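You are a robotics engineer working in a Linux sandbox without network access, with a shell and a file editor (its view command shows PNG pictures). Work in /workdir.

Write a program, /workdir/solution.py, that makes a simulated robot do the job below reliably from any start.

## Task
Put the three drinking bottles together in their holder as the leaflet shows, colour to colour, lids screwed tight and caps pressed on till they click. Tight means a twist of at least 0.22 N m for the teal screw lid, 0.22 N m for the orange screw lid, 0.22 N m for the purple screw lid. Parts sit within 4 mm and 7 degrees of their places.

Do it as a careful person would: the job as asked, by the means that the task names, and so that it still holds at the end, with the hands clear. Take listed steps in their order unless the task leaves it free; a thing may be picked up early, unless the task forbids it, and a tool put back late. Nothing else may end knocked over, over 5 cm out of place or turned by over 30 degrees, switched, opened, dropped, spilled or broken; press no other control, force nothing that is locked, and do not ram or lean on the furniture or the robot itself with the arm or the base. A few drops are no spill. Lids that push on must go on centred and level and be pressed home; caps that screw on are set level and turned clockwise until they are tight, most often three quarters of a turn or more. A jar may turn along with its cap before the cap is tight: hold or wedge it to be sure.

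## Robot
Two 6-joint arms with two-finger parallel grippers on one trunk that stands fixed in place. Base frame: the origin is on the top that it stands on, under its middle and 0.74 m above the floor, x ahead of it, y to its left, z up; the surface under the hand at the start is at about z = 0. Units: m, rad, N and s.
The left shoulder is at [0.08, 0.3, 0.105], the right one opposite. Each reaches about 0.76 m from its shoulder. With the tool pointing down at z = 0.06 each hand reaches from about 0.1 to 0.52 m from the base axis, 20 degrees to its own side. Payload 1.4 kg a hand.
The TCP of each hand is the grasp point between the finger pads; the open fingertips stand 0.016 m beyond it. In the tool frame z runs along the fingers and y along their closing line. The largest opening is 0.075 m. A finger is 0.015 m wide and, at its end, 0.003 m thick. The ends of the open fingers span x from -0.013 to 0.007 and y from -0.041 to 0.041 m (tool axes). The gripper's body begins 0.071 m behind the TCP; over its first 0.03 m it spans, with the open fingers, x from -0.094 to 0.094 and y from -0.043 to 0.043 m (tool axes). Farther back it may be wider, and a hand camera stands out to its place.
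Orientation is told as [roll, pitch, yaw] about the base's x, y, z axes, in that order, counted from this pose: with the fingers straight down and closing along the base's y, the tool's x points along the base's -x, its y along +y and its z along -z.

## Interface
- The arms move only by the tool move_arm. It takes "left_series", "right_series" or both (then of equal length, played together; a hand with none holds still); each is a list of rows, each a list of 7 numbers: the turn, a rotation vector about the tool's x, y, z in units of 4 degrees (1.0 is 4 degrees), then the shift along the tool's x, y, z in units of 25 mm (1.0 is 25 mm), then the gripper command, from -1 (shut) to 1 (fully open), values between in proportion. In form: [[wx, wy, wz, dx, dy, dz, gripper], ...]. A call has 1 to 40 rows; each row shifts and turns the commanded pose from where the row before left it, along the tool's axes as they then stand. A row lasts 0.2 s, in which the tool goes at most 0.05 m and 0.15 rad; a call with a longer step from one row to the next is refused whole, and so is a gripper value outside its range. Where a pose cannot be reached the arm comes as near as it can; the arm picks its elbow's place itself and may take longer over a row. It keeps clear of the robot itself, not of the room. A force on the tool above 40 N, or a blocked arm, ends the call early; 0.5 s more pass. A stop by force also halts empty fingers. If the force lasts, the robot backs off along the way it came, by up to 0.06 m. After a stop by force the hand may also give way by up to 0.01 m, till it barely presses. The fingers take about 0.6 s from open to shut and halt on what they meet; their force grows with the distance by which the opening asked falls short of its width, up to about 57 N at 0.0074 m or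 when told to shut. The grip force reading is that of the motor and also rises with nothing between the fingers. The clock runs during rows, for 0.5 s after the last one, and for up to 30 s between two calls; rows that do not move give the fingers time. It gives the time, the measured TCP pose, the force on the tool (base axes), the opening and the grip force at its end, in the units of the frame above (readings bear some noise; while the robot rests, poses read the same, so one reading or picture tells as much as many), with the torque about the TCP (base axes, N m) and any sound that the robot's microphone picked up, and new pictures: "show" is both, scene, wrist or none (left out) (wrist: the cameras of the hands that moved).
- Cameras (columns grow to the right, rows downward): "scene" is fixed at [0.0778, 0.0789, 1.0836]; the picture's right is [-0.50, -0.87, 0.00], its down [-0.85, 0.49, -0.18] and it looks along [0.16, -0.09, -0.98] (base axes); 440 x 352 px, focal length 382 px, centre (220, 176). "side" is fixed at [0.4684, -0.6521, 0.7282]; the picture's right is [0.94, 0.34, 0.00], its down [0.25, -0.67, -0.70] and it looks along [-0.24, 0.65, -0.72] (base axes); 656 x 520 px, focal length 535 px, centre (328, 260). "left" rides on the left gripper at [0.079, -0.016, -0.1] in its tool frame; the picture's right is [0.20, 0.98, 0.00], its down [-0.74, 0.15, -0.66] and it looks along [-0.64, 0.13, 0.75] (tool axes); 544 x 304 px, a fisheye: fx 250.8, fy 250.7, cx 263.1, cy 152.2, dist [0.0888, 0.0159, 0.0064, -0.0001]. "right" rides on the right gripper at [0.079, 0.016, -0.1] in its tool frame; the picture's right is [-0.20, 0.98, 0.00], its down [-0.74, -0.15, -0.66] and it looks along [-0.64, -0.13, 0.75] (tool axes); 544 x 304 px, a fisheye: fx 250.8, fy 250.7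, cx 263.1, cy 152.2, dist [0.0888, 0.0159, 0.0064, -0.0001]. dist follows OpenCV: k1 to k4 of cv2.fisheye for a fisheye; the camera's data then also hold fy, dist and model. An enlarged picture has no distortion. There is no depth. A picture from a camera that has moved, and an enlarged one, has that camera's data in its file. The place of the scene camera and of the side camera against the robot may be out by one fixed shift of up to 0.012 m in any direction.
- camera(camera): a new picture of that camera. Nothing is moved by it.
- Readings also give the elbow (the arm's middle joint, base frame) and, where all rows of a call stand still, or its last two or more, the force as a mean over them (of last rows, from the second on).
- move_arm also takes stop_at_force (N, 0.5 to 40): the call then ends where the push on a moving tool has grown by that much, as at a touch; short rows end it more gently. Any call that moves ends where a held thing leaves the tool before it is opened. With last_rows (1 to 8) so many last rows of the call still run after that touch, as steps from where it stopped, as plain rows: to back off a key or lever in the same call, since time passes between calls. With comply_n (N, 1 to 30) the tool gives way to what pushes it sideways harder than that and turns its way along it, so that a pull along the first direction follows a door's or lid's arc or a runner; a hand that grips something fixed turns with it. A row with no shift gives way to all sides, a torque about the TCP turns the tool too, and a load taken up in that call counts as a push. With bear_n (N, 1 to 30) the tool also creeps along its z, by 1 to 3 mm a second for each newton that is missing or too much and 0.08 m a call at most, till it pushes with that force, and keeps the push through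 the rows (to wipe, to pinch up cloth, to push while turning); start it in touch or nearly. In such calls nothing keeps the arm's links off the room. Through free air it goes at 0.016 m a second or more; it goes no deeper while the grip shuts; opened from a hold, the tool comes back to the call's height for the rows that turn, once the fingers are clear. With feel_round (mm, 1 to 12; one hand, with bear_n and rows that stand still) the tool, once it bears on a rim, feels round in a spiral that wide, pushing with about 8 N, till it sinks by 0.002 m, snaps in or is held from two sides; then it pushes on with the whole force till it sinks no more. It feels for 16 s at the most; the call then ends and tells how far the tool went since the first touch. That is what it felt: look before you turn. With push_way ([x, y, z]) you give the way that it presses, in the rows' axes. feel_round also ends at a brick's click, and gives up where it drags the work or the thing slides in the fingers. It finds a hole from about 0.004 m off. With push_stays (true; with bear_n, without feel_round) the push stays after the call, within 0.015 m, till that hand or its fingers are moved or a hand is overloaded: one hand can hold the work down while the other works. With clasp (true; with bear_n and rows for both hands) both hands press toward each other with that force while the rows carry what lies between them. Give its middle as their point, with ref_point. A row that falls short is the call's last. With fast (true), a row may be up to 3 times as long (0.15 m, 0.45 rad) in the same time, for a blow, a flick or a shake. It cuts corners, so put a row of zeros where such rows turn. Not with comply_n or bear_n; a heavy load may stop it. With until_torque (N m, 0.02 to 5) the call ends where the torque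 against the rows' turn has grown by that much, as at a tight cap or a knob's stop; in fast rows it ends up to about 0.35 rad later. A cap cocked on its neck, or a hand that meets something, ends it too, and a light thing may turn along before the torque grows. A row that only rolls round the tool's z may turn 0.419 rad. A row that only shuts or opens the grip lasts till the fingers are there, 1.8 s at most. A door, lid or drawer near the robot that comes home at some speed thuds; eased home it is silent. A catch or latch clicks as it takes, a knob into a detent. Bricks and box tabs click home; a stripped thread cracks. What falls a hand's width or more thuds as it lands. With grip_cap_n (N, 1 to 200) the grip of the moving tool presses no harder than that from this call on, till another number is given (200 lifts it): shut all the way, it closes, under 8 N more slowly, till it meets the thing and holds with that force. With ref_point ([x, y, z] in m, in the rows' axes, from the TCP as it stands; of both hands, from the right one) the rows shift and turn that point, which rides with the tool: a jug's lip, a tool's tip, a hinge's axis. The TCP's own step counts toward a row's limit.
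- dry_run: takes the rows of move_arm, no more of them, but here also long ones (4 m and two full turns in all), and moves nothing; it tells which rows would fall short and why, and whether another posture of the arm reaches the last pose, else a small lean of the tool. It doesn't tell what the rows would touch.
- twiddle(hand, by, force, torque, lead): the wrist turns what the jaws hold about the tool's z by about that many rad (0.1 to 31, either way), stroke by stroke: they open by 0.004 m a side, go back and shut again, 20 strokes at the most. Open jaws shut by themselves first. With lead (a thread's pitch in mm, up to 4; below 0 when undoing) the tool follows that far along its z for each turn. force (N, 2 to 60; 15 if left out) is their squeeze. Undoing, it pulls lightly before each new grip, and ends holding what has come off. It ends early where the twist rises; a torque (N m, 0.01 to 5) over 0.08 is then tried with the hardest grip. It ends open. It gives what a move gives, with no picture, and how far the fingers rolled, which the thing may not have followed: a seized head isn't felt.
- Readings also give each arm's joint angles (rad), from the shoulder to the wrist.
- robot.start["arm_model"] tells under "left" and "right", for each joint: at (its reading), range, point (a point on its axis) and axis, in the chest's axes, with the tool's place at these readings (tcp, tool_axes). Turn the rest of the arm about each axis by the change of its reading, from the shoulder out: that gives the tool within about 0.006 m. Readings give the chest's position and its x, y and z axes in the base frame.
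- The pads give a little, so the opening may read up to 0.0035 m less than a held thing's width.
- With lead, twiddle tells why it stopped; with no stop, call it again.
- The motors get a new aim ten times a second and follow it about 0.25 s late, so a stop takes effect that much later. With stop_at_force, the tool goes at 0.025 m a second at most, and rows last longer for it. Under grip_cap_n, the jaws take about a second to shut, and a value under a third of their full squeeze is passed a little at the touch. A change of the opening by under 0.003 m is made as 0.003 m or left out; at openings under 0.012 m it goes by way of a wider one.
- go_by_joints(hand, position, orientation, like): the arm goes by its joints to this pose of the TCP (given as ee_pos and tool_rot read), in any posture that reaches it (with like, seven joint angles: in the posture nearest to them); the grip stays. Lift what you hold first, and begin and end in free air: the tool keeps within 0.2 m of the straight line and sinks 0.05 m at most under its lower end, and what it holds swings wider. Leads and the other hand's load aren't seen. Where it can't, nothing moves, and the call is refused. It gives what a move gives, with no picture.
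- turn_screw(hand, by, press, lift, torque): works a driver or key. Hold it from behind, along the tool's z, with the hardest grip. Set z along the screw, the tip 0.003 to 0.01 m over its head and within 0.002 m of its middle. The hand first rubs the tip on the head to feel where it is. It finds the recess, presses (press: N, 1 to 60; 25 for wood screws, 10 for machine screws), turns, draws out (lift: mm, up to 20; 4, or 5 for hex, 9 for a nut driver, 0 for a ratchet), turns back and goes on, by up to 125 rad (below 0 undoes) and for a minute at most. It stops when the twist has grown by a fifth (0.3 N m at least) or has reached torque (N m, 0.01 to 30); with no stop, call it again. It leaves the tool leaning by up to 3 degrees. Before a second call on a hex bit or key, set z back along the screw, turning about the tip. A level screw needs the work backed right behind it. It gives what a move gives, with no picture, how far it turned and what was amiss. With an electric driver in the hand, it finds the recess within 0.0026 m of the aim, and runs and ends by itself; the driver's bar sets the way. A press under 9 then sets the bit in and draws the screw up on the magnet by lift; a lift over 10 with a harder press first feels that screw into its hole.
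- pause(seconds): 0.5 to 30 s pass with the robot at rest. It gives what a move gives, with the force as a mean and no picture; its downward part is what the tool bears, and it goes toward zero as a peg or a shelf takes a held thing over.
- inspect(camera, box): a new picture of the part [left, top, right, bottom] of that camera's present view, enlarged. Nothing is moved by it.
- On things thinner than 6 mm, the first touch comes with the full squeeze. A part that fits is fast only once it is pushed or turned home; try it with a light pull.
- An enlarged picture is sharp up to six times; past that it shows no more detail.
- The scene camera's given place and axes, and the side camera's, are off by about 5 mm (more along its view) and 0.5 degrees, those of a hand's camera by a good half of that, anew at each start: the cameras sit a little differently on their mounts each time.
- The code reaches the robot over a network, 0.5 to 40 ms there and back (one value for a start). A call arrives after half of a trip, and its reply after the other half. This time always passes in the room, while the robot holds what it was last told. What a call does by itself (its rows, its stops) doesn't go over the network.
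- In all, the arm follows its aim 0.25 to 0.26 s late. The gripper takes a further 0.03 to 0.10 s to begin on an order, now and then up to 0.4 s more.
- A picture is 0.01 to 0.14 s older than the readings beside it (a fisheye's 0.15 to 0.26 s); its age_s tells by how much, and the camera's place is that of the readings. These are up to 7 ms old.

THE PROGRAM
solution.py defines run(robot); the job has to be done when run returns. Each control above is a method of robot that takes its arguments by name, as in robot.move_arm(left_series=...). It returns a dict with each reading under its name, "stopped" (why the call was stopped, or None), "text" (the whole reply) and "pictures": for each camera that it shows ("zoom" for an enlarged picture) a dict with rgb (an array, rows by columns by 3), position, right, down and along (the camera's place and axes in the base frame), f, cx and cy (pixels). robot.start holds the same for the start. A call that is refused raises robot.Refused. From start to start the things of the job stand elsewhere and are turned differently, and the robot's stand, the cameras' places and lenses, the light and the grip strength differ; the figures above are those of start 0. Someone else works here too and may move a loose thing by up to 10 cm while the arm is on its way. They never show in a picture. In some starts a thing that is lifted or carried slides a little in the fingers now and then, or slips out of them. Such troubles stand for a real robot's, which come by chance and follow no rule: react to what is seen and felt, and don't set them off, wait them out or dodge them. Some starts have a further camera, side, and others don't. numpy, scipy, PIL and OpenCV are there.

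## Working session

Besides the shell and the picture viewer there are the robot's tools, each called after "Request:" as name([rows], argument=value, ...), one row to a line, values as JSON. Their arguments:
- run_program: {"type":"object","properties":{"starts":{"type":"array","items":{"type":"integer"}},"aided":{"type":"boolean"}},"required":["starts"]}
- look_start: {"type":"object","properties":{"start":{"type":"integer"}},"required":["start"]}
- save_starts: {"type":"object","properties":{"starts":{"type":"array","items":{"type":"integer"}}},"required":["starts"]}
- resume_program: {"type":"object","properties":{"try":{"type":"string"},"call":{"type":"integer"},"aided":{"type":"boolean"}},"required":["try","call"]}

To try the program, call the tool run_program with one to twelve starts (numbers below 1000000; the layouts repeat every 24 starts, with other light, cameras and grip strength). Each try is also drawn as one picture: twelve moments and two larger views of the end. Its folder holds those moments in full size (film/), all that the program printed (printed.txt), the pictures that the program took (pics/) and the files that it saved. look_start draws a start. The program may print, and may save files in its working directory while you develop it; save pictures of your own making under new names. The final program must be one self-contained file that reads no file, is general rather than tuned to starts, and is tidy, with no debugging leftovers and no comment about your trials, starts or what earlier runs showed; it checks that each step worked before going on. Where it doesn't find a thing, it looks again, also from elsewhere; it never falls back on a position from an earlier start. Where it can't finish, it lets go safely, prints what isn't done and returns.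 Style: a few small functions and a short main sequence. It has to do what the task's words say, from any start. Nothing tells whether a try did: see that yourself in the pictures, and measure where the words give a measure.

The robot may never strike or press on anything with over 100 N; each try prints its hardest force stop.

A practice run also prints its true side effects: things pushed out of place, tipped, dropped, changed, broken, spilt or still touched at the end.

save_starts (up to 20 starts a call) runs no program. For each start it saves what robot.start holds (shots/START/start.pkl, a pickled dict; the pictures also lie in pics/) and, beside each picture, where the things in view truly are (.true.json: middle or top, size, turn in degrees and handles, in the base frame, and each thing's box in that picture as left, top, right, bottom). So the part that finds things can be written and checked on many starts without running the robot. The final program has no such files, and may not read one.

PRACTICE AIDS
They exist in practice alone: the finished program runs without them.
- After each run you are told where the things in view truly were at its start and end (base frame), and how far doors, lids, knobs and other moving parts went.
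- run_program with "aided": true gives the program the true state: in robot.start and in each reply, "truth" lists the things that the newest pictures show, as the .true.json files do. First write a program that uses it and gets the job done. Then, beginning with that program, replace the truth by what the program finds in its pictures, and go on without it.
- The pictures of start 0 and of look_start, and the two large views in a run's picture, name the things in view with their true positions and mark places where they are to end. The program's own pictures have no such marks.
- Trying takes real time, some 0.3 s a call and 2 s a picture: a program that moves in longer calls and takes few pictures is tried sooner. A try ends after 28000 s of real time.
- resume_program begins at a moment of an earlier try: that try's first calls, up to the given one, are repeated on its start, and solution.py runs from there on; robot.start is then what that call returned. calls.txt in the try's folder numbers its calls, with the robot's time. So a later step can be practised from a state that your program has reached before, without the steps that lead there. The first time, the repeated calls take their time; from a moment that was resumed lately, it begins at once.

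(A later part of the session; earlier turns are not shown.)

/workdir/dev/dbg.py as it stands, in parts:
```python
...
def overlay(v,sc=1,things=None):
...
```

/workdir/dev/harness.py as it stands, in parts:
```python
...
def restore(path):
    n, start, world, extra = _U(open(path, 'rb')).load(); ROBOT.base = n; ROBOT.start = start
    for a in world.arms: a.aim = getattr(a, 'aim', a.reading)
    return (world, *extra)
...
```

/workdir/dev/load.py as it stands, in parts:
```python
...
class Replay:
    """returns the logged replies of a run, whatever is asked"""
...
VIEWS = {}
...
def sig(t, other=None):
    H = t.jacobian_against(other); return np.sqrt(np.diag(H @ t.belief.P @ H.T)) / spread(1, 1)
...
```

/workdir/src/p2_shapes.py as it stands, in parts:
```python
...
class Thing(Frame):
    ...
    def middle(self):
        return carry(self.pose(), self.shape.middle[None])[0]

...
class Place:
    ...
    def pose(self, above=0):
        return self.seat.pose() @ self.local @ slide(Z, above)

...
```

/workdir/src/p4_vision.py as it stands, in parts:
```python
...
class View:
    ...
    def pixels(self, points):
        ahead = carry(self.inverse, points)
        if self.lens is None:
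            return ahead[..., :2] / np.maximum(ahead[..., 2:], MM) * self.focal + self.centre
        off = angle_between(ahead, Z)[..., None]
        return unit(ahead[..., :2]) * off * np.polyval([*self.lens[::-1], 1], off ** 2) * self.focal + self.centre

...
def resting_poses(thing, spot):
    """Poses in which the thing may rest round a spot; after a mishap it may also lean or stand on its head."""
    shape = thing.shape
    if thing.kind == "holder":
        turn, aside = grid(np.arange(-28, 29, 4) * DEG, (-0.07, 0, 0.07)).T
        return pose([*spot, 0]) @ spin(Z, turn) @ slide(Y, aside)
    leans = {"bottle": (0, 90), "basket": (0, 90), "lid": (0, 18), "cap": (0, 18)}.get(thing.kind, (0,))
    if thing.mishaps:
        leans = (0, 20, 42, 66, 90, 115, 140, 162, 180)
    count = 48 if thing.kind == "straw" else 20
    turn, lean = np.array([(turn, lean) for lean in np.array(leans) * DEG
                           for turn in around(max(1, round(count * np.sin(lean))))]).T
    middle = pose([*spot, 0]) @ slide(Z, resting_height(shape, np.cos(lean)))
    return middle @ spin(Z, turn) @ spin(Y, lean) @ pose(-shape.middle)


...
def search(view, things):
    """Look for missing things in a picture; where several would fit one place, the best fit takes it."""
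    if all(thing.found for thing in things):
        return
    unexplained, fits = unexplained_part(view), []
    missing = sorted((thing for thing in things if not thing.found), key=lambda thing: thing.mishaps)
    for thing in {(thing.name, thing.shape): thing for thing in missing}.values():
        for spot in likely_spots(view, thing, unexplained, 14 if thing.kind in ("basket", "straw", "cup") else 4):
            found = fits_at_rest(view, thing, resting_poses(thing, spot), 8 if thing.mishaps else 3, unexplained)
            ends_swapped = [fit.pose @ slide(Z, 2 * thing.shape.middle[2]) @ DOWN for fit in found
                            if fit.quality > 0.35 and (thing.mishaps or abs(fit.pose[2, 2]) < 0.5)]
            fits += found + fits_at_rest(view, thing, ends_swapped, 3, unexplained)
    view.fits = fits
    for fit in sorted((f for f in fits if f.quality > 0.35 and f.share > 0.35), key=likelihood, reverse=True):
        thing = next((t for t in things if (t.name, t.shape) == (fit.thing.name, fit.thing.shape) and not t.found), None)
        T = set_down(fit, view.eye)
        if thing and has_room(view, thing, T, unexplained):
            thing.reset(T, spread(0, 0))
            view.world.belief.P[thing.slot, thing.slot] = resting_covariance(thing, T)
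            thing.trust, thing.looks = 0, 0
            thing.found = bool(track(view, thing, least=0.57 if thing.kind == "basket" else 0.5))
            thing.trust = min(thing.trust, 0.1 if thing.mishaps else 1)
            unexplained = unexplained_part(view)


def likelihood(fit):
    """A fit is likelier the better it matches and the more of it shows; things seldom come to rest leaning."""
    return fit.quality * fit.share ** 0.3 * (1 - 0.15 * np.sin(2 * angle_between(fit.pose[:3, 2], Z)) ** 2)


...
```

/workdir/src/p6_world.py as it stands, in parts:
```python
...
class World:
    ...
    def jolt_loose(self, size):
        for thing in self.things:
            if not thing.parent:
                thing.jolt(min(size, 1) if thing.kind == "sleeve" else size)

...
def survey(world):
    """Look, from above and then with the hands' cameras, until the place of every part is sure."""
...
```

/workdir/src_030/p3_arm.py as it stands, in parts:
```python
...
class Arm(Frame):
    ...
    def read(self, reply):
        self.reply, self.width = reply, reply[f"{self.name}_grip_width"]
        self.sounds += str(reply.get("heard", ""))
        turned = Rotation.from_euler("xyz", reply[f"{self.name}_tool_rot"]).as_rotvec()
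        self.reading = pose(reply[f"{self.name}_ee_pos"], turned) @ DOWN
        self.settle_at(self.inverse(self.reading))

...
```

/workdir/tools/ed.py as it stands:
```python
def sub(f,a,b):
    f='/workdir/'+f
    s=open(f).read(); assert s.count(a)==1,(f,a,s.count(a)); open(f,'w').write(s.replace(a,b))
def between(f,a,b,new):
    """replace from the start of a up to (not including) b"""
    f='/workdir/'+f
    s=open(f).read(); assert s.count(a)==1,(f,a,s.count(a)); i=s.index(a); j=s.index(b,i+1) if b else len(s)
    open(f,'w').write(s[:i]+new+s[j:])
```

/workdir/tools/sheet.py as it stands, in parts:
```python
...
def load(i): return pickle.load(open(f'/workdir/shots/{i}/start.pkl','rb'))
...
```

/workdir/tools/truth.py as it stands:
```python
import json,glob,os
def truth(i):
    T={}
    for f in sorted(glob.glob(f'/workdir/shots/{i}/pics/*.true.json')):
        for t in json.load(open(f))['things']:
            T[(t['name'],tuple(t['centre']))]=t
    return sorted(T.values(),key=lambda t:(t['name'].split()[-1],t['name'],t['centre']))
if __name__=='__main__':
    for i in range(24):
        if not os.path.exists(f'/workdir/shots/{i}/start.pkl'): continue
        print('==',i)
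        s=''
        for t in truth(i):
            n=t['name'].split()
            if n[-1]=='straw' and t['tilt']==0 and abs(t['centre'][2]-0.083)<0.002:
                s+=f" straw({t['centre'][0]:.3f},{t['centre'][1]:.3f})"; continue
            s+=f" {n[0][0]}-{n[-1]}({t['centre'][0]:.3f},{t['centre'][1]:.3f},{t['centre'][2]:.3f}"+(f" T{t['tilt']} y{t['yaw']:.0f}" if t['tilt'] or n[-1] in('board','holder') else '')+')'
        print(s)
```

```bash
cd /workdir; export OMP_NUM_THREADS=1 OPENBLAS_NUM_THREADS=1; cat > dev/t_x.py <<'E'
exec(open('/workdir/dev/load.py').read())
ROBOT=Replay('025_start4'); w,=restore(ROBOT.dir+'/ck_straw_863.pkl'); ROBOT.base=0; ROBOT.log=ROBOT.L[:864]
for t in w.needed:
    if not t.found: t.mishaps=1
_s=search
FITS=[]
def search(view,things):
    view.fits=[]; _s(view,things); FITS.extend(view.fits)
w.jolt_loose(5); t=time.time(); ROBOT.until=873
try: survey(w)
except Stop: pass
for f in sorted(FITS,key=lambda f:-f.quality)[:14]: print(f.thing.name,round(f.quality,2),round(likelihood(f),2),round(f.share,2),round(f.painted,2),f.start[:3,2].round(2),f.pose[:3,2].round(2),f.pose[:3,3].round(3))
for p in w.parts['straw']: print(p.found,p.parent,p.middle(),p.pose()[:3,2],sig(p).round(1),p.trust)
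print(time.time()-t)
v=VIEWS['last']; p=w.parts['straw'][1]; c=v.pixels(p.middle()[None])[0].astype(int); im=overlay(v,4)
cv2.imwrite('/workdir/view/m.png',im[max(0,4*c[1]-500):4*c[1]+500,4*c[0]-500:4*c[0]+500])
E
python dev/t_x.py
```

```text
      move right 14 err [ 2.2 -1.8 -1.4] [-0.2  0.1 -0.1] F [0.9, 0.1, -0.9] T [0.0, 0.0, -0.04] w 0.0279  
      see scene H:83 tB:36 oB:67 pB!:28 tL:62 oL:37 pL:70 S:71 S:65 tC:69 oC:75 pC:77 U:72 U:67 U:70 V:35 V:38
      found S[ 0.47  -0.121  0.081]z-0.99 lost missing
straw 0.79 0.69 1.0 1.0 [-0.1   0.64 -0.77] [-0.07  0.53 -0.84] [ 0.48  -0.19   0.129]
straw 0.78 0.68 1.0 1.0 [-0.1   0.64 -0.77] [-0.07  0.53 -0.84] [ 0.48  -0.189  0.129]
straw 0.78 0.68 1.0 1.0 [-0.08  0.59 -0.8 ] [-0.07  0.54 -0.84] [ 0.48  -0.191  0.125]
straw 0.72 0.61 1.0 0.99 [ 0.09 -0.71 -0.69] [ 0.09 -0.7  -0.71] [ 0.466 -0.088  0.115]
straw 0.72 0.61 1.0 0.99 [ 0.09 -0.73 -0.68] [ 0.09 -0.7  -0.71] [ 0.466 -0.088  0.115]
straw 0.72 0.61 1.0 0.99 [ 0.08 -0.7  -0.71] [ 0.09 -0.7  -0.71] [ 0.466 -0.088  0.116]
straw 0.72 0.68 1.0 0.98 [-0.05  0.37 -0.93] [-0.05  0.31 -0.95] [ 0.479 -0.181  0.145]
straw 0.72 0.69 1.0 1.0 [ 0.03 -0.31 -0.95] [ 0.03 -0.26 -0.97] [ 0.468 -0.097  0.15 ]
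straw 0.71 0.68 1.0 1.0 [ 0.03 -0.31 -0.95] [ 0.04 -0.31 -0.95] [ 0.467 -0.089  0.149]
straw 0.71 0.69 1.0 1.0 [ 0.03 -0.31 -0.95] [ 0.03 -0.25 -0.97] [ 0.468 -0.099  0.149]
straw 0.71 0.66 1.0 0.97 [ 0.06 -0.9  -0.42] [ 0.12 -0.92 -0.38] [ 0.469 -0.109  0.069]
straw 0.71 0.61 1.0 1.0 [ 0.08 -0.63 -0.78] [ 0.07 -0.63 -0.77] [ 0.475 -0.155  0.118]
straw 0.71 0.71 1.0 0.92 [-0.  0. -1.] [-0.01  0.04 -1.  ] [ 0.469 -0.11   0.155]
straw 0.71 0.69 1.0 1.0 [-0.12  0.92  0.38] [-0.12  0.97  0.21] [ 0.485 -0.234  0.023]
True None [ 0.4537 -0.1918  0.0831] [0.0088 0.0014 1.    ] [0.8 1.6 2.5 0.6 0.3 3.5] 0.45
True None [ 0.4704 -0.1206  0.0807] [ 0.0169 -0.1657 -0.986 ] [0.8 1.6 4.  0.6 0.3 6. ] 0.1
True <__main__.Thing object at 0x7fd417b77450> [0.3498 0.0216 0.0934] [0.0106 0.0061 0.9999] [1.1 1.4 2.8 0.5 0.4 2.3] 0.45
15.270535230636597
```

View /workdir/view/m.png

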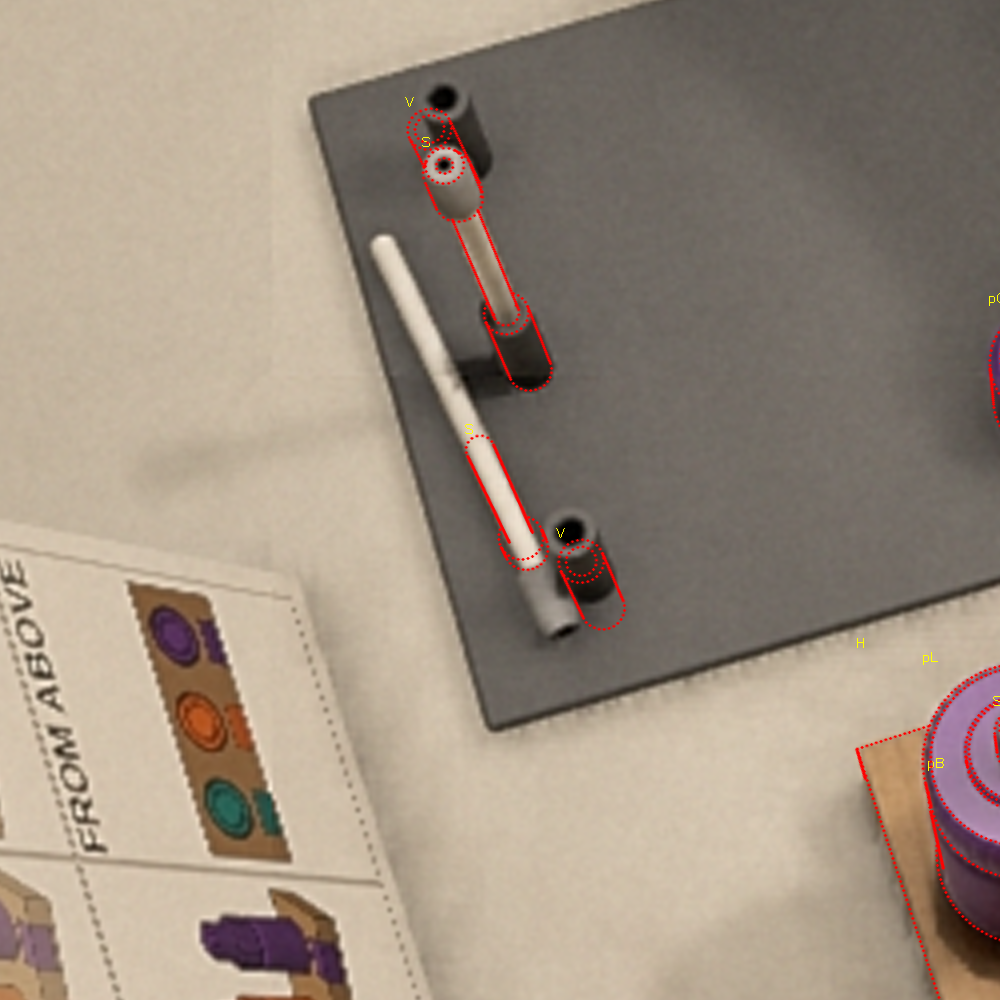

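```bash
cd /workdir; export OMP_NUM_THREADS=1 OPENBLAS_NUM_THREADS=1; PYTHONPATH=tools python - <<'E'
from ed import *
sub('src/p4_vision.py','''        leans = (0, 20, 42, 66, 90, 115, 140, 162, 180)
''','''        leans = (0, 76, 90, 104) if thing.kind == "straw" else (0, 20, 42, 66, 90, 115, 140, 162, 180)
''')
sub('src/p4_vision.py','''                            if fit.quality > 0.35 and (thing.mishaps or abs(fit.pose[2, 2]) < 0.5)]''','''                            if fit.quality > 0.35 and abs(fit.pose[2, 2]) < (0.97 if thing.mishaps else 0.5)]''')
E
python dev/t_x.py
```

```text
      move right 14 err [ 2.2 -1.8 -1.4] [-0.2  0.1 -0.1] F [0.9, 0.1, -0.9] T [0.0, 0.0, -0.04] w 0.0279  
      see scene H:83 tB:36 oB:67 pB!:28 tL:62 oL:37 pL:70 S:71 S:65 tC:69 oC:75 pC:77 U:72 U:67 U:70 V:35 V:38
      found S[ 0.477 -0.176  0.011]z0.01 lost missing
straw 0.8 0.8 1.0 1.0 [-0.13  0.99 -0.01] [-0.13  0.99  0.01] [ 0.487 -0.25   0.009]
straw 0.8 0.8 1.0 1.0 [-0.12  0.99  0.02] [-0.13  0.99  0.01] [ 0.487 -0.249  0.011]
straw 0.8 0.79 1.0 1.0 [-0.13  0.99  0.02] [-0.13  0.99  0.01] [ 0.487 -0.249  0.011]
straw 0.79 0.79 1.0 1.0 [-0.12  0.99 -0.01] [-0.13  0.99  0.01] [ 0.487 -0.25   0.01 ]
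straw 0.79 0.79 1.0 1.0 [-0.13  0.99 -0.  ] [-0.13  0.99  0.  ] [ 0.487 -0.251  0.008]
straw 0.79 0.79 1.0 1.0 [-0.12  0.99  0.02] [-0.13  0.99  0.01] [ 0.487 -0.249  0.011]
straw 0.79 0.79 1.0 1.0 [-0.13  0.99  0.04] [-0.13  0.99  0.04] [ 0.486 -0.243  0.024]
straw 0.79 0.79 1.0 1.0 [-0.13  0.99  0.01] [-0.13  0.99  0.01] [ 0.487 -0.249  0.011]
straw 0.76 0.75 1.0 1.0 [-0.1   0.97  0.24] [-0.13  0.99  0.09] [ 0.486 -0.242  0.019]
straw 0.75 0.7 1.0 0.94 [ 0.12 -0.95 -0.29] [ 0.12 -0.93 -0.34] [ 0.469 -0.113  0.05 ]
straw 0.75 0.7 1.0 0.99 [-0.1   0.97 -0.24] [-0.12  0.93 -0.33] [ 0.486 -0.247  0.052]
straw 0.73 0.72 1.0 0.95 [ 0.16 -0.96 -0.24] [ 0.12 -0.98 -0.16] [ 0.47  -0.117  0.04 ]
straw 0.73 0.72 1.0 0.95 [ 0.03 -0.97 -0.24] [ 0.12 -0.98 -0.16] [ 0.47  -0.116  0.04 ]
straw 0.72 0.72 1.0 0.95 [ 0.13 -0.99 -0.1 ] [ 0.13 -0.99 -0.09] [ 0.47  -0.12   0.031]
True None [ 0.4537 -0.1919  0.0831] [0.0088 0.0014 1.    ] [0.8 1.6 2.5 0.6 0.3 3.5] 0.45
True None [ 0.4771 -0.1756  0.0106] [-0.1275  0.9918  0.0065] [4.1 0.9 1.9 0.3 1.2 1.5] 0.1
True <__main__.Thing object at 0x7f8907c7b450> [0.3498 0.0215 0.0934] [0.0106 0.0061 0.9999] [1.1 1.4 2.8 0.5 0.4 2.3] 0.45
11.133250951766968
```

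```bash
cd /workdir; ls; wc -l src/*.py; cat src/p1*.py src/p2*.py src/p3*.py
```

```text
__pycache__
dev
pics
runs
shots
solution.py
src
src_025
src_030
start0
tools
view
  176 src/p1_geometry.py
  213 src/p2_shapes.py
  213 src/p3_arm.py
  398 src/p4_vision.py
   82 src/p5_plan.py
  212 src/p6_world.py
  148 src/p7_grasp.py
  282 src/p8_skills.py
  108 src/p9_main.py
 1832 total
"""Put three drinking bottles together in their holder.

Outline models of the parts are fitted to the pictures. One Kalman filter keeps the places of the parts
together with the errors of the arms and cameras, so every look also calibrates the robot. Grasps and paths
are searched against that model, and every step is looked at before the next one begins.
Units are m, rad and N; poses are 4 x 4 matrices, and a part's z axis runs from its foot to its top.
"""
import collections
import contextlib
import functools
import itertools

import cv2
import numpy as np
from numpy.linalg import inv, norm, solve
from scipy.sparse.csgraph import dijkstra
from scipy.spatial.distance import cdist
from scipy.spatial.transform import Rotation

X, Y, Z = np.eye(3)
MM, DEG = 1e-3, np.pi / 180


class Trouble(Exception):
    """A step did not work out; the caller looks again and tries anew."""


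# ---------------------------------------------------------------------------------------------- geometry

def unit(v):
    return v / (norm(v, axis=-1, keepdims=True) + 1e-12)


def pose(shift=(0, 0, 0), turn=(0, 0, 0)):
    """Poses from shifts and rotation vectors."""
    shift, turn = np.broadcast_arrays(np.array(shift, float), np.array(turn, float))
    T = np.zeros(shift.shape[:-1] + (4, 4))
    T[..., :3, :3] = Rotation.from_rotvec(turn.reshape(-1, 3).copy()).as_matrix().reshape(shift.shape + (3,))
    T[..., :3, 3], T[..., 3, 3] = shift, 1
    return T


def spin(axis, angle):
    return pose(turn=np.multiply.outer(angle, axis))


def slide(axis, length):
    return pose(np.multiply.outer(length, axis))


def step_between(a, b):
    """Shift and rotation vector, in a's axes, that lead from pose a to pose b."""
    T = inv(a) @ b
    return np.r_[T[:3, 3], Rotation.from_matrix(T[:3, :3]).as_rotvec()]


def stepped(T, step):
    return T @ pose(step[..., :3], step[..., 3:])


def carry(T, points):
    return points @ T[..., :3, :3].swapaxes(-1, -2) + T[..., None, :3, 3]


def adjoint(T):
    R = T[:3, :3]
    return np.block([[R, np.cross(T[:3, 3], R, axis=0)], [np.zeros((3, 3)), R]])


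def spun_like(T, like):
    """Pose T, spun about its own z axis so that it is turned as nearly as can be like another."""
    R = T[:3, :3].T @ like[:3, :3]
    return T @ spin(Z, np.arctan2(R[1, 0] - R[0, 1], R[0, 0] + R[1, 1]))


def angle_between(a, b):
    return np.arccos(np.clip((unit(a) * unit(b)).sum(-1), -1, 1))


def grid(*axes):
    return np.stack(np.meshgrid(*axes, indexing="ij"), -1).reshape(-1, len(axes))


def in_batches(function, rows, size):
    """A function of many rows, worked out for a few at a time to keep the memory small."""
    return np.concatenate([function(rows[k:k + size]) for k in range(0, max(len(rows), 1), size)])


def spread(shift, turn):
    """Standard deviations of a pose, given in mm and degrees."""
    return np.r_[np.ones(3) * shift * MM, np.ones(3) * turn * DEG]


def around(count):
    return (np.arange(count) + 0.5) * 2 * np.pi / count


def radial(angle):
    return np.stack([np.cos(angle), np.sin(angle), np.zeros_like(angle)], -1)


# ---------------------------------------------------------------------------------------------- belief

class Belief:
    """Joint covariance of the small errors of all frames, six numbers each."""

    def __init__(self):
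        self.frames, self.P = [], np.zeros((0, 0))

    def add(self, frame):
        self.frames.append(frame)
        self.P = np.pad(self.P, (0, 6))
        return slice(len(self.P) - 6, len(self.P))

    def update(self, H, information, pull):
        """Kalman step in information form for a measurement of H times the errors."""
        gain = self.P @ H.T @ inv(np.eye(len(H)) + information @ H @ self.P @ H.T)
        self.P -= gain @ information @ H @ self.P
        self.P = (self.P + self.P.T) / 2
        for frame, step in zip(self.frames, (gain @ pull).reshape(-1, 6)):
            frame.correct(step)

    def measure(self, H, value, sigma):
        self.update(H, np.diag(sigma ** -2.0), value / sigma ** 2)


class Frame:
    """An uncertain pose that rides on a parent frame, or on the table if it has none."""

    def __init__(self, belief, local, sigma, parent=None):
        self.belief, self.local, self.parent = belief, local, parent
        self.slot = belief.add(self)
        self.loosen(sigma)

    def pose(self):
        return self.parent.pose() @ self.local if self.parent else self.local

    def rides_on(self, frame):
        return self.parent is frame or self.parent is not None and self.parent.rides_on(frame)

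    def correct(self, step):
        self.local = stepped(self.local, step)

    def own_jacobian(self):
        return adjoint(self.pose())

    def jacobian(self):
        """How the frame moves, as a twist in base axes, with each error in the belief."""
        J = self.parent.jacobian() if self.parent else np.zeros((6, len(self.belief.P)))
        J[:, self.slot] += self.own_jacobian()
        return J

    def jacobian_against(self, other):
        return adjoint(inv(self.pose())) @ (self.jacobian() - (other.jacobian() if other else 0))

    def loosen(self, sigma, keep=1.0):
        P = self.belief.P
        P[self.slot] *= keep
        P[:, self.slot] *= keep
        P[self.slot, self.slot] += np.diag(sigma ** 2)

    def loosen_in(self, axes, sigma):
        """Add doubt that is given in the axes of another pose."""
        A = adjoint(inv(self.pose()) @ axes)
        self.belief.P[self.slot, self.slot] += A * sigma ** 2 @ A.T

    def attach(self, parent):
        """Ride on another frame from now on, without moving."""
        F = np.eye(len(self.belief.P))
        F[self.slot] = self.jacobian_against(parent)
        self.belief.P = F @ self.belief.P @ F.T
        self.local, self.parent = inv(parent.pose()) @ self.pose() if parent else self.pose(), parent

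    def reset(self, local, sigma, parent=None):
        self.local, self.parent = local, parent
        self.loosen(sigma, keep=0)

# ---------------------------------------------------------------------------------------------- shapes

class Shape:
    """A solid in its own axes. Its marks are surface points by paint, where None is the part's own paint."""

    def hides(self, points, eye):
        """Which of the points this solid hides from the eye."""
        way = unit(eye - points)
        along = ((self.middle - points) * way).sum(1)
        half = np.sqrt(np.maximum(self.reach ** 2 + along ** 2 - ((self.middle - points) ** 2).sum(1), 0))
        first, last = np.maximum(along - half, 0.5 * MM), np.minimum(along + half, norm(eye - points, axis=1))
        hidden = (half > 0) & (last > first)
        depth = first[hidden, None] + (last - first)[hidden, None] * np.linspace(0, 1, 48) ** 1.5
        samples = points[hidden, None] + way[hidden, None] * depth[..., None]
        hidden[hidden] = (self.distance(samples) < -0.3 * MM).any(1)
        return hidden


class Turned(Shape):
    """A round part. Its profile lists radius and height in mm, and whether a crease shows there."""
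    CELL = 0.25 * MM

    def __init__(self, profile, rings, **other_rings):
        profile = np.array(profile, float)
        self.corners, self.creased = profile[:, :2] * MM, profile[:, 2] > 0
        self.marks = {paint: np.vstack([r * radial(around(12)) + h * Z for r, h in group]) * MM
                      for paint, group in {None: rings, **other_rings}.items()}
        self.sides = np.roll(self.corners, -1, 0) - self.corners
        self.normals = unit(self.sides[:, ::-1] * [1, -1])
        self.radius, self.height = self.corners.max(0)
        self.middle, self.reach = Z * self.height / 2, np.hypot(self.radius, self.height / 2)
        solid = np.zeros((int(self.height / self.CELL) + 200, int(self.radius / self.CELL) + 100), np.uint8)
        cv2.fillPoly(solid, [np.round((self.corners / self.CELL + [-0.5, 99.5]) * 8).astype(np.int32)], 1, shift=3)
        outside, inside = (cv2.distanceTransform(m, cv2.DIST_L2, 5) for m in (1 - solid, solid))
        self.field = (outside - inside + solid) * self.CELL

    def distance(self, points):
        row, column = points[..., 2] / self.CELL + 100, np.hypot(points[..., 0], points[..., 1]) / self.CELL
        i, j = np.clip(row, 0, len(self.field) - 1), np.minimum(column, self.field.shape[1] - 1)
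        return self.field[i.astype(int), j.astype(int)] + np.hypot(row - i, column - j) * self.CELL

    def bulk(self, points):
        """Roughly the distance from the part, were it solid."""
        return np.maximum(norm(points[:, :2], axis=1) - self.radius, np.abs(points[:, 2] - self.height / 2) - self.height / 2)

    def edges(self, eye, spacing):
        """Points, directions and group numbers of the outlines and creases that the eye sees."""
        out, facing, rows = np.hypot(*eye[:2]), np.arctan2(eye[1], eye[0]), []
        for k, ((r, h), side, normal) in enumerate(zip(self.corners, self.sides, self.normals)):
            if r > 0:
                angle = around(max(10, int(2 * np.pi * r / spacing)))
                sight = np.c_[out * np.cos(angle) - r, np.full(len(angle), eye[2] - h)]
                below, above = sight @ self.normals[k - 1] > 0, sight @ normal > 0
                rows += [(r, h, a, 0, 1, 0, k) for a in angle[(below != above) | (below & self.creased[k])]]
            count = int(norm(side) / spacing + 0.3)
            grazing = (normal[0] * r - normal[1] * (eye[2] - h)) / (normal[0] * out + 1e-9)
            if normal[0] > 0.3 and abs(grazing) < 0.98:
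                rows += [(*(r, h) + side * (i + 0.5) / count, way * np.arccos(grazing), way * side[0], 0,
                          way * side[1], k + 50) for i in range(count) for way in (1, -1)]
        r, h, angle, outward, along, upward, group = np.array(rows).T[..., None]
        spoke = radial(angle[:, 0] + facing)
        points = spoke * r + Z * h
        seen = ~self.hides(points, eye)
        return points[seen], unit(spoke * outward + np.cross(Z, spoke) * along + Z * upward)[seen], group[seen, 0]

    def hull(self):
        """Balls that stand for the part while it is carried."""
        heights = np.linspace(3 * MM, self.height - 3 * MM, int(self.height / 0.015) + 2)
        ring = radial(around(int(self.radius / 0.0025) + 1)) * (self.radius - 3 * MM)
        points = (ring + heights[:, None, None] * Z).reshape(-1, 3)
        return np.c_[points, np.full(len(points), 3 * MM)]


class Block(Shape):
    """A box that stands on its origin, with more lines (lists of points) drawn on it."""

    def __init__(self, size, lines, marks, **other_marks):
        self.half, self.marks = np.array(size) / 2, {None: marks, **other_marks}
        self.middle, self.reach, self.radius = Z * self.half[2], norm(self.half), self.half[0]
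        top = rectangle(0, 0, *self.half[:2], size[2])
        self.lines = [top, *lines] + [np.array([corner, corner * [1, 1, 0]]) for corner in top[:4]]

    def distance(self, points):
        beyond = np.abs(points - self.middle) - self.half
        return norm(np.maximum(beyond, 0), axis=-1) + np.minimum(beyond.max(-1), 0)

    bulk = distance

    def hull(self):
        return np.c_[self.middle + self.half * grid(*[(-1, 1)] * 3), np.zeros(8)]

    def edges(self, eye, spacing):
        rows = []
        for k, line in enumerate(self.lines):
            run = np.r_[0, np.cumsum(norm(np.diff(line, axis=0), axis=1))]
            at = np.arange(spacing / 2, run[-1], spacing)
            here, ahead = (np.stack([np.interp(at + d, run, c) for c in line.T], 1) for d in (0, 1e-5))
            rows.append(np.c_[here, unit(ahead - here), np.full(len(at), k)])
        rows = np.vstack(rows)
        rows = rows[~self.hides(rows[:, :3], eye)]
        return rows[:, :3], rows[:, 3:6], rows[:, 6]


class Fingers(Block):
    """The outline of the open fingers: lines on one of them, in mm and the tool's axes, and their mirror images."""

    def __init__(self, *lines):
        self.lines = [np.array(line) * [1, side, 1] * MM for line in lines for side in (1, -1)]
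        self.half, self.middle, self.reach, self.radius, self.marks = np.zeros(3), np.zeros(3), 0.06, 0.04, {}


def rectangle(x, y, half_x, half_y, z):
    return [x, y, z] + np.array([(1, 1, 0), (-1, 1, 0), (-1, -1, 0), (1, -1, 0), (1, 1, 0)]) * [half_x, half_y, 0]


def circle(x, y, radius, z):
    return [x, y, z] + radius * radial(np.linspace(0, 2 * np.pi, 73))


COLOURS = ("teal", "orange", "purple")
POCKETS = {colour: np.array([0.01, y, 0]) for colour, y in zip(COLOURS, (0.086, 0, -0.086))}
SHAPES = {
    "bottle": Turned([(0, 0, 0), (26.7, 0, 1), (29, 2.5, 0), (29, 91, 0), (27.5, 95, 0), (25.3, 97.7, 0),
                      (23.7, 99.3, 1), (23.7, 112.5, 0), (23.1, 114, 1), (21.7, 114, 1), (21.7, 99, 0), (26, 94, 0),
                      (26, 4, 0), (0, 4, 0)], [(29, 10), (29, 35), (29, 60), (29, 85), (27.5, 95), (15, 0), (15, 4)]),
    "basket": Turned([(0, 0, 0), (9, 0, 1), (20.3, 14, 1), (20.3, 62, 0), (23.8, 62, 1), (23.8, 64.5, 1),
                      (20.4, 64.5, 1), (20.4, 74, 1), (17.8, 74, 1), (17.8, 15, 0), (8, 3, 0), (0, 3, 0)],
                     [(15, 7), (20.3, 17), (20.3, 38), (20.3, 58), (22, 64.5), (19.1, 74)]),
    "lid": Turned([(24.5, 0, 1), (28.4, 0, 1), (28.5, 25.4, 0), (26.1, 29, 1), (16, 29, 1), (16, 35, 1), (15, 36, 1),
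                   (6.3, 36, 1), (4.5, 34.2, 1), (4.5, 26, 1), (24.5, 26, 0)],
                  [(28.5, 8), (28.5, 20), (22, 29), (11, 36), (15, 26)]),
    "straw": Turned([(0, 0, 0), (3, 0, 0), (4, 3, 0), (4, 128, 0), (7, 128, 1), (7, 145.5, 0), (5.5, 150, 1),
                     (2.4, 150, 1), (2.4, 140, 0), (0, 140, 0)], [(4, 70), (4, 90), (4, 110)]),
    "sleeved straw": Turned([(0, 0, 0), (7, 0, 1), (7, 46, 1), (4, 46, 1), (4, 128, 0), (7, 128, 1), (7, 145.5, 0),
                             (5.5, 150, 1), (2.4, 150, 1), (2.4, 140, 0), (0, 140, 0)],
                            [(4, 70), (4, 90), (4, 110)], dark=[(7, 15), (7, 35)]),
    "sleeve": Turned([(0, 0, 0), (7, 0, 1), (7, 46, 1), (4.7, 46, 1), (4.7, 1, 0), (0, 1, 0)], [(7, 15), (7, 35)]),
    "cap": Turned([(16.3, 0, 1), (19.5, 0, 1), (19.5, 32, 1), (16, 36, 1), (0, 36, 0), (0, 33, 0), (16.3, 33, 0)],
                  [(19.5, 8), (19.5, 24), (11, 36), (8, 33)]),
    "cup": Turned([(0, 0, 0), (24, 0, 1), (24, 42, 1), (21.5, 42, 1), (21.5, 1, 0), (0, 1, 0)], [(24, 20), (22.7, 42), (21.5, 30)]),
    "holder": Block((0.104, 0.27, 0.034), [circle(x, y, 0.03, 0.034) for x, y, _ in POCKETS.values()]
                    + [rectangle(-0.04, y, 0.012, 0.022, 0.034)[[3, 0, 1]] for _, y, _ in POCKETS.values()],
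                    grid((-0.04, 0, 0.042), (-0.125, -0.043, 0.043, 0.125), [0.034]),
                    **{colour: grid((-0.046, -0.035), (y - 0.013, y, y + 0.013), [0.034])
                       for colour, (_, y, _) in POCKETS.items()}),
    "fingers": Fingers([(-7.8, 36.2, 5), (-38.6, 37.9, -30)], [(8.4, 38.4, 14), (8.6, 42.5, -8)],
                       [(8.8, 43.5, -15), (8.9, 57.1, -48)]),
    "leaflet": Block((0.305, 0.43, 0.004), [], None),
    "next bench": Block((0.7, 0.3, 0.1), [], None),
    "next job": Block((0.1, 0.3, 0.52), [], None),
}

# In the leaflet's order: what each part sits on and how high over that one's foot. Then how far over this
# place the part is still clear of everything, where the close fit begins, where the fingers leave it, and
# how far off centre it may come in.
Seat = collections.namedtuple("Seat", "on height clear fit leave play")
SEATS = {"bottle": Seat("holder", 0.008, 0.026, 0.026, 0, 0.001),
         "basket": Seat("bottle", 0.052, 0.062, 0.058, 0.016, 0.002),
         "lid": Seat("bottle", 0.103, 0.023, 0.0135, 0.009, 0.0008),
         "straw": Seat("lid", -0.092, 0.128, 0.128, 0, 0.0008),
         "cap": Seat("lid", 0.029, 0.029, 0.007, 0.001, 0.001)}


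class Thing(Frame):
    """Something on the table. It is no obstacle and hides nothing until it has been found."""

    def __init__(self, belief, kind, colour=None):
        super().__init__(belief, pose(), spread(0, 0))
        self.kind, self.colour, self.shape = kind, colour, SHAPES["sleeved straw" if kind == "straw" else kind]
        self.name = f"{colour} {kind}" if colour else kind
        self.paint = colour or {"holder": "wood", "cup": "dark", "sleeve": "dark"}.get(kind, "white")
        self.found, self.trust, self.looks, self.mishaps = False, 0, 0, 0

    def middle(self):
        return carry(self.pose(), self.shape.middle[None])[0]

    def hull(self):
        return carry(self.pose(), self.shape.hull()[:, :3])

    def jolt(self, size):
        """Allow that it has slid in the fingers, or that it or what it sits in has been nudged."""
        if isinstance(self.parent, Thing):
            self.parent.jolt(min(size, 3))
            self.loosen(size * spread(0.1, 0.2))
        elif self.parent:
            self.loosen_in(self.parent.pose(), size * spread([1, 0.15, 1], [0.5, 1.4, 0.5]))
        else:
            lean = 0.2 * size * (self.kind != "holder")
            self.loosen_in(pose(self.middle()), size * spread([1, 1, lean / 2], [lean, lean, 0.5]))

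    def doubt(self):
        """Allow that it, or what it sits in, has been moved."""
        if isinstance(self.parent, Thing):
            return self.parent.doubt()
        self.trust, self.looks = min(self.trust, 0.1), 0
        self.jolt(8)


class Place:
    """Where a part of one kind belongs at the bottle of one colour, once the place before it is done."""

    def __init__(self, kind, colour, seat, before):
        self.colour, self.name, self.seat, self.before = colour, f"{kind} ({colour})", seat, before
        self.local = pose(POCKETS[colour] * (kind == "bottle") + SEATS[kind].height * Z)
        self.part, self.done = None, False

    def pose(self, above=0):
        return self.seat.pose() @ self.local @ slide(Z, above)

    def is_open(self):
        return not self.done and (self.before is None or self.before.done)


# ---------------------------------------------------------------------------------------------- arms

UPPER_ARM, FOREARM, FOREARM_BEND, WRIST = 0.264, 0.2523, 0.2402, 0.074
TOOL = np.array([0.044, 0, 0.1663])
LINKS = [(np.zeros(3), Z), (0.02 * X, Y), (UPPER_ARM * Z, Y),
         (FOREARM * (np.cos(FOREARM_BEND) * Z - np.sin(FOREARM_BEND) * X), Y), (WRIST * Z, X), (np.zeros(3), Z)]
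LOWEST = np.array([-2.4, -1.45, 0.45, -1.45, -1.3, -2.0])
HIGHEST = np.array([2.4, 1.95, 2.9, 1.5, 1.3, 2.0])
STIFFNESS = np.array([80, 80, 80, 10, 10, 10])
HOME = np.array([0, 0.45, 1.31, 1.4, 0, 0])
DOWN = spin(Y, np.pi)
WIDE, MOST_GIVE = 0.075, 0.125
PLAY = spread(0.7, 0.2)
# Balls (x, y, z, radius) for the scene camera's pole and the feet of the arms, and the room round the feet
# that the robot keeps its hands out of.
POLE = np.array([(0, 0, 0, 0.055), (0, 0, 0.05, 0.05)] + [(-z / 3, 0, z, 0.03) for z in np.arange(0.09, 0.7, 0.04)])
POSTS = np.vstack([POLE, [(0.06, y, z, 0.042) for y in (-0.3, 0.3) for z in (0.02, 0.06, 0.1)]])
ROUND_FEET = np.array([(0.06, foot + y, z, radius) for foot in (-0.3, 0.3) for y, z, radius in (
    (0, 0.092, 0.073), (0, 0.025, 0.052), (-0.075, 0, 0.071), (0.075, 0, 0.071))])


def finger_balls():
    """Balls (x, y, z, radius in the tool's axes) that fill one finger, its pad at y = 0."""
    balls = []
    for z in (13.5, 9, 4, -2, -9, -17, -26, -36, -47, -59):
        radius = np.interp(z, (-62, 0, 16), (13.5, 3.8, 2))
        back = np.interp(z, (-58, -40, -20, 0, 15), (-94, -50, -28, -14, -6))
        across = np.linspace(6 - radius, back + radius, int((6 - back - 2 * radius) / (1.6 * radius)) + 2)
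        balls += [(x, radius, z, radius) for x in across]
    return np.array(balls) * MM


def link_balls(side):
    """For each frame of the arm from the shoulder on, the balls that ride on it."""
    upper = [(0, 0, z, 42) for z in (70, 120, 170, 220, 264)]
    fore = [(-x, 0, z, 38) for x, z in ((55, 30), (60, 80), (60, 130), (60, 180), (60, 240))]
    wrist = [(0, 0, 35, 36), (-45, 0, 74, 38), (-75, 0, 74, 38)]
    hand = [(x, y, -81, 15) for x in (-84, -64, -44, -24, -4) for y in (-32, -11, 11, 32)]
    hand += [(-84, 0, -108, 24)] + [(-44, 0, z, 33) for z in (-112, -140, -168)]
    hand += [(88, -17 * side, -111, 21)] + [(x, -10 * side, -131 + x / 5, 11) for x in (0, 20, 40, 60)]
    return [(frame, np.array(balls) * MM) for frame, balls in ((1, upper), (2, fore), (3, wrist), (6, hand))]


FINGER = finger_balls()


def frame_of(picture):
    T = pose(picture["position"])
    T[:3, :3] = Rotation.from_matrix(np.array([picture["right"], picture["down"], picture["along"]]).T).as_matrix()
    return T


class Arm(Frame):
    """One arm. Its six errors are those of the joint readings; the tool and the camera ride on it."""

    def __init__(self, belief, robot, name):
        self.robot, self.name, self.side = robot, name, 1 if name == "left" else -1
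        self.foot = np.array([0.06, 0.3 * self.side, 0.105])
        self.links, self.load, self.tries, self.sounds, self.gape = link_balls(self.side), None, 0, "", WIDE
        self.q, self.offset, self.parked = HOME, np.zeros(6), np.array([1.3 * self.side, -0.65, 1.75, 1.4, 0, 0])
        super().__init__(belief, None, np.array([0.6, 0.6, 0.6, 2.6, 2.6, 2.6]) * DEG,
                         Frame(belief, pose(), spread(20, 0)))
        self.tool = Frame(belief, pose(), PLAY, self)
        belief.measure(self.jacobian_against(None)[:3], np.zeros(3), np.full(3, 1.5 * MM))
        self.read(robot.start)
        self.opening, self.aim = min(self.width, WIDE), self.reading
        self.mount = inv(self.reading) @ frame_of(robot.start["pictures"][name])
        self.camera = Frame(belief, self.mount, spread(2.5, 0.3), self.tool)

    def frames(self, q):
        T, frames = pose(self.foot), []
        for k, (shift, axis) in enumerate(LINKS):
            T = T @ pose(shift, q[..., k, None] * axis)
            frames.append(T)
        return frames + [T @ pose(TOOL)]

    def inverse(self, T):
        """Joint angles of the ideal arm for tool poses; NaN where it is too short."""
        x, y, z = np.moveaxis(T[..., :3, 3] - T[..., :3, :3] @ TOOL - self.foot, -1, 0)
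        swing = np.arctan2(y, x)
        M = spin(Z, -swing) @ T
        pitch = np.arctan2(M[..., 0, 2], M[..., 2, 2]) % (2 * np.pi)
        out, up = np.hypot(x, y) - 0.02 - WRIST * np.sin(pitch), z - WRIST * np.cos(pitch)
        cosine = (out ** 2 + up ** 2 - UPPER_ARM ** 2 - FOREARM ** 2) / (2 * UPPER_ARM * FOREARM)
        bend = np.arccos(np.where(np.abs(cosine) <= 1, cosine, np.nan))
        shoulder = np.arctan2(out, up) - np.arctan2(FOREARM * np.sin(bend), UPPER_ARM + FOREARM * cosine)
        return np.stack([swing, shoulder, bend + FOREARM_BEND, pitch - shoulder - bend - FOREARM_BEND,
                         -np.arcsin(np.clip(M[..., 1, 2], -1, 1)), np.arctan2(M[..., 1, 0], M[..., 1, 1])], -1)

    def joints_for(self, T):
        """The joint readings at which the tool truly stands at these poses."""
        return self.inverse(inv(self.parent.local) @ T @ inv(self.tool.local)) - self.offset

    def tool_at(self, q):
        return self.parent.local @ self.frames(q + self.offset)[-1] @ self.tool.local

    def pose(self):
        return self.parent.local @ self.frames(self.q + self.offset)[-1]

    def correct(self, step):
        self.offset = self.offset + step

    def own_jacobian(self):
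        frames = self.frames(self.q + self.offset)
        return np.stack([adjoint(self.parent.local @ T)[:, 3:] @ axis for T, (_, axis) in zip(frames, LINKS)], 1)

    def settle_at(self, q):
        """Take new joint angles; what was learnt of the play at the old ones fades."""
        keep = np.exp(-norm(q - self.q) / 0.7)
        self.tool.local = stepped(pose(), keep * step_between(pose(), self.tool.local))
        self.tool.loosen(PLAY * np.sqrt(1 - keep ** 2), keep)
        self.q = q

    def read(self, reply):
        self.reply, self.width = reply, reply[f"{self.name}_grip_width"]
        self.sounds += str(reply.get("heard", ""))
        turned = Rotation.from_euler("xyz", reply[f"{self.name}_tool_rot"]).as_rotvec()
        self.reading = pose(reply[f"{self.name}_ee_pos"], turned) @ DOWN
        self.settle_at(self.inverse(self.reading))

    def balls(self, q, width, load=None):
        """Centres and radii of the balls that fill the arm; a load is a shape and its pose in the tool."""
        finger = FINGER + [0, width / 2, 0, 0]
        parts = self.links + [(6, finger), (6, finger * [1, -1, 1, 1])]
        if load:
            hull = load[0].hull()
            parts.append((6, np.c_[carry(load[1], hull[:, :3]), hull[:, 3]]))
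        frames = self.frames(q + self.offset)
        frames[6] = frames[6] @ self.tool.local
        centres = [carry(self.parent.local @ frames[k], balls[:, :3]) for k, balls in parts]
        return np.concatenate(centres, -2), np.concatenate([balls[:, 3] for _, balls in parts])

    def carried(self):
        return self.load and (self.load.shape, self.load.local)

    def strained(self, q, push):
        """The aim at which the springy joints, held at q, push with this force and torque (base axes)."""
        frames = self.frames(q + self.offset)
        axes = np.stack([T[..., :3, :3] @ axis for T, (_, axis) in zip(frames, LINKS)], -2)
        arms = np.stack([frames[-1][..., :3, 3] - T[..., :3, 3] for T in frames[:-1]], -2)
        return q + (np.cross(axes, arms) @ push[:3] + axes @ push[3:]) / STIFFNESS

    def follow(self, path, rest=1, push=None):
        """Move through these joint angles and then stand still for some rows.

        In touch with something, push is the force and torque to keep up on the way. In free air it is None,
        and the move makes up for the lag that the joints' friction and the load have left.
        """
        if push is not None:
            path = [self.strained(q, push) for q in path]
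        poses, rows = [self.aim] + [self.frames(q)[-1] for q in path], []
        for a, b in zip(poses, poses[1:]):
            step = step_between(a, b)
            count = int(max(norm(step[:3]) / 0.048, norm(step[3:]) / 0.145)) + 1
            between = stepped(a, np.linspace(0, 1, count + 1)[:, None] * step)
            rows += [step_between(c, d) for c, d in zip(between, between[1:])]
        rows = [[*row[3:] / (4 * DEG), *row[:3] / 0.025, 2 * self.opening / WIDE - 1]
                for row in rows + [np.zeros(6)] * rest]
        for k in range(0, len(rows), 40):
            self.read(self.robot.move_arm(**{f"{self.name}_series": np.array(rows[k:k + 40]).tolist()}))
            if self.reply["stopped"]:
                break
        self.aim = self.reading if push is None or self.reply["stopped"] else poses[-1]
        if push is None and norm(step_between(self.reading, poses[-1])[:3]) > 0.025:
            return self.reply["stopped"] or "it fell short"
        return self.reply["stopped"]

    def sweep(self, a, b, spacing):
        """Joint angles from a to b, at which the tool is about that far apart."""
        frames = self.frames(np.linspace(a, b, 5))[-1]
        steps = np.array([step_between(c, d) for c, d in zip(frames, frames[1:])])
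        length = np.maximum(norm(steps[:, :3], axis=1), norm(steps[:, 3:], axis=1) / 3).max() * 4
        return np.linspace(a, b, int(length / spacing) + 2)[1:]

    def glide(self, goal, spacing=0.02, push=None, partly=False):
        """Move the tool along a straight line to a true pose or, if partly will do, as far as the joints allow."""
        start = self.tool.pose()
        step = step_between(start, goal)
        count = int(max(norm(step[:3]), norm(step[3:]) / 3) / spacing) + 1
        path = self.joints_for(stepped(start, np.linspace(0, 1, count + 1)[1:, None] * step))
        able = np.logical_and.accumulate(slack(path) > -0.05)
        if not (partly or able.all()):
            raise Trouble(f"the {self.name} arm cannot follow a straight line")
        return self.follow(path[able], push=push)

    def settle_on(self, goal):
        """Correct what is left of a move, till the tool is close to a true pose."""
        for _ in range(3):
            if 1.8 * MM < norm(step_between(self.tool.pose(), goal)[:3]) < 12 * MM:
                self.glide(goal)
        if norm(step_between(self.tool.pose(), goal)[:3]) > 6 * MM:
            raise Trouble(f"the {self.name} hand does not get to its aim")

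    def set_fingers(self, opening):
        self.opening, self.gape = opening, opening or self.gape
        self.follow([], push=downward(0))

    def give(self, q, force):
        """How far the aim must lie from the tool for a downward push, as a share of what the arm allows."""
        aim = self.strained(q, downward(force))
        give = norm(self.tool_at(aim)[..., :3, 3] - self.tool_at(q)[..., :3, 3], axis=-1) / MOST_GIVE
        return np.where(slack(aim) > -0.05, give, np.inf)


def downward(force):
    return np.r_[-force * Z, 0, 0, 0]


def slack(q):
    """How far joint angles are from their limits; negative beyond them or out of reach."""
    return np.nan_to_num(np.minimum(q - LOWEST, HIGHEST - q).min(-1), nan=-1)
```

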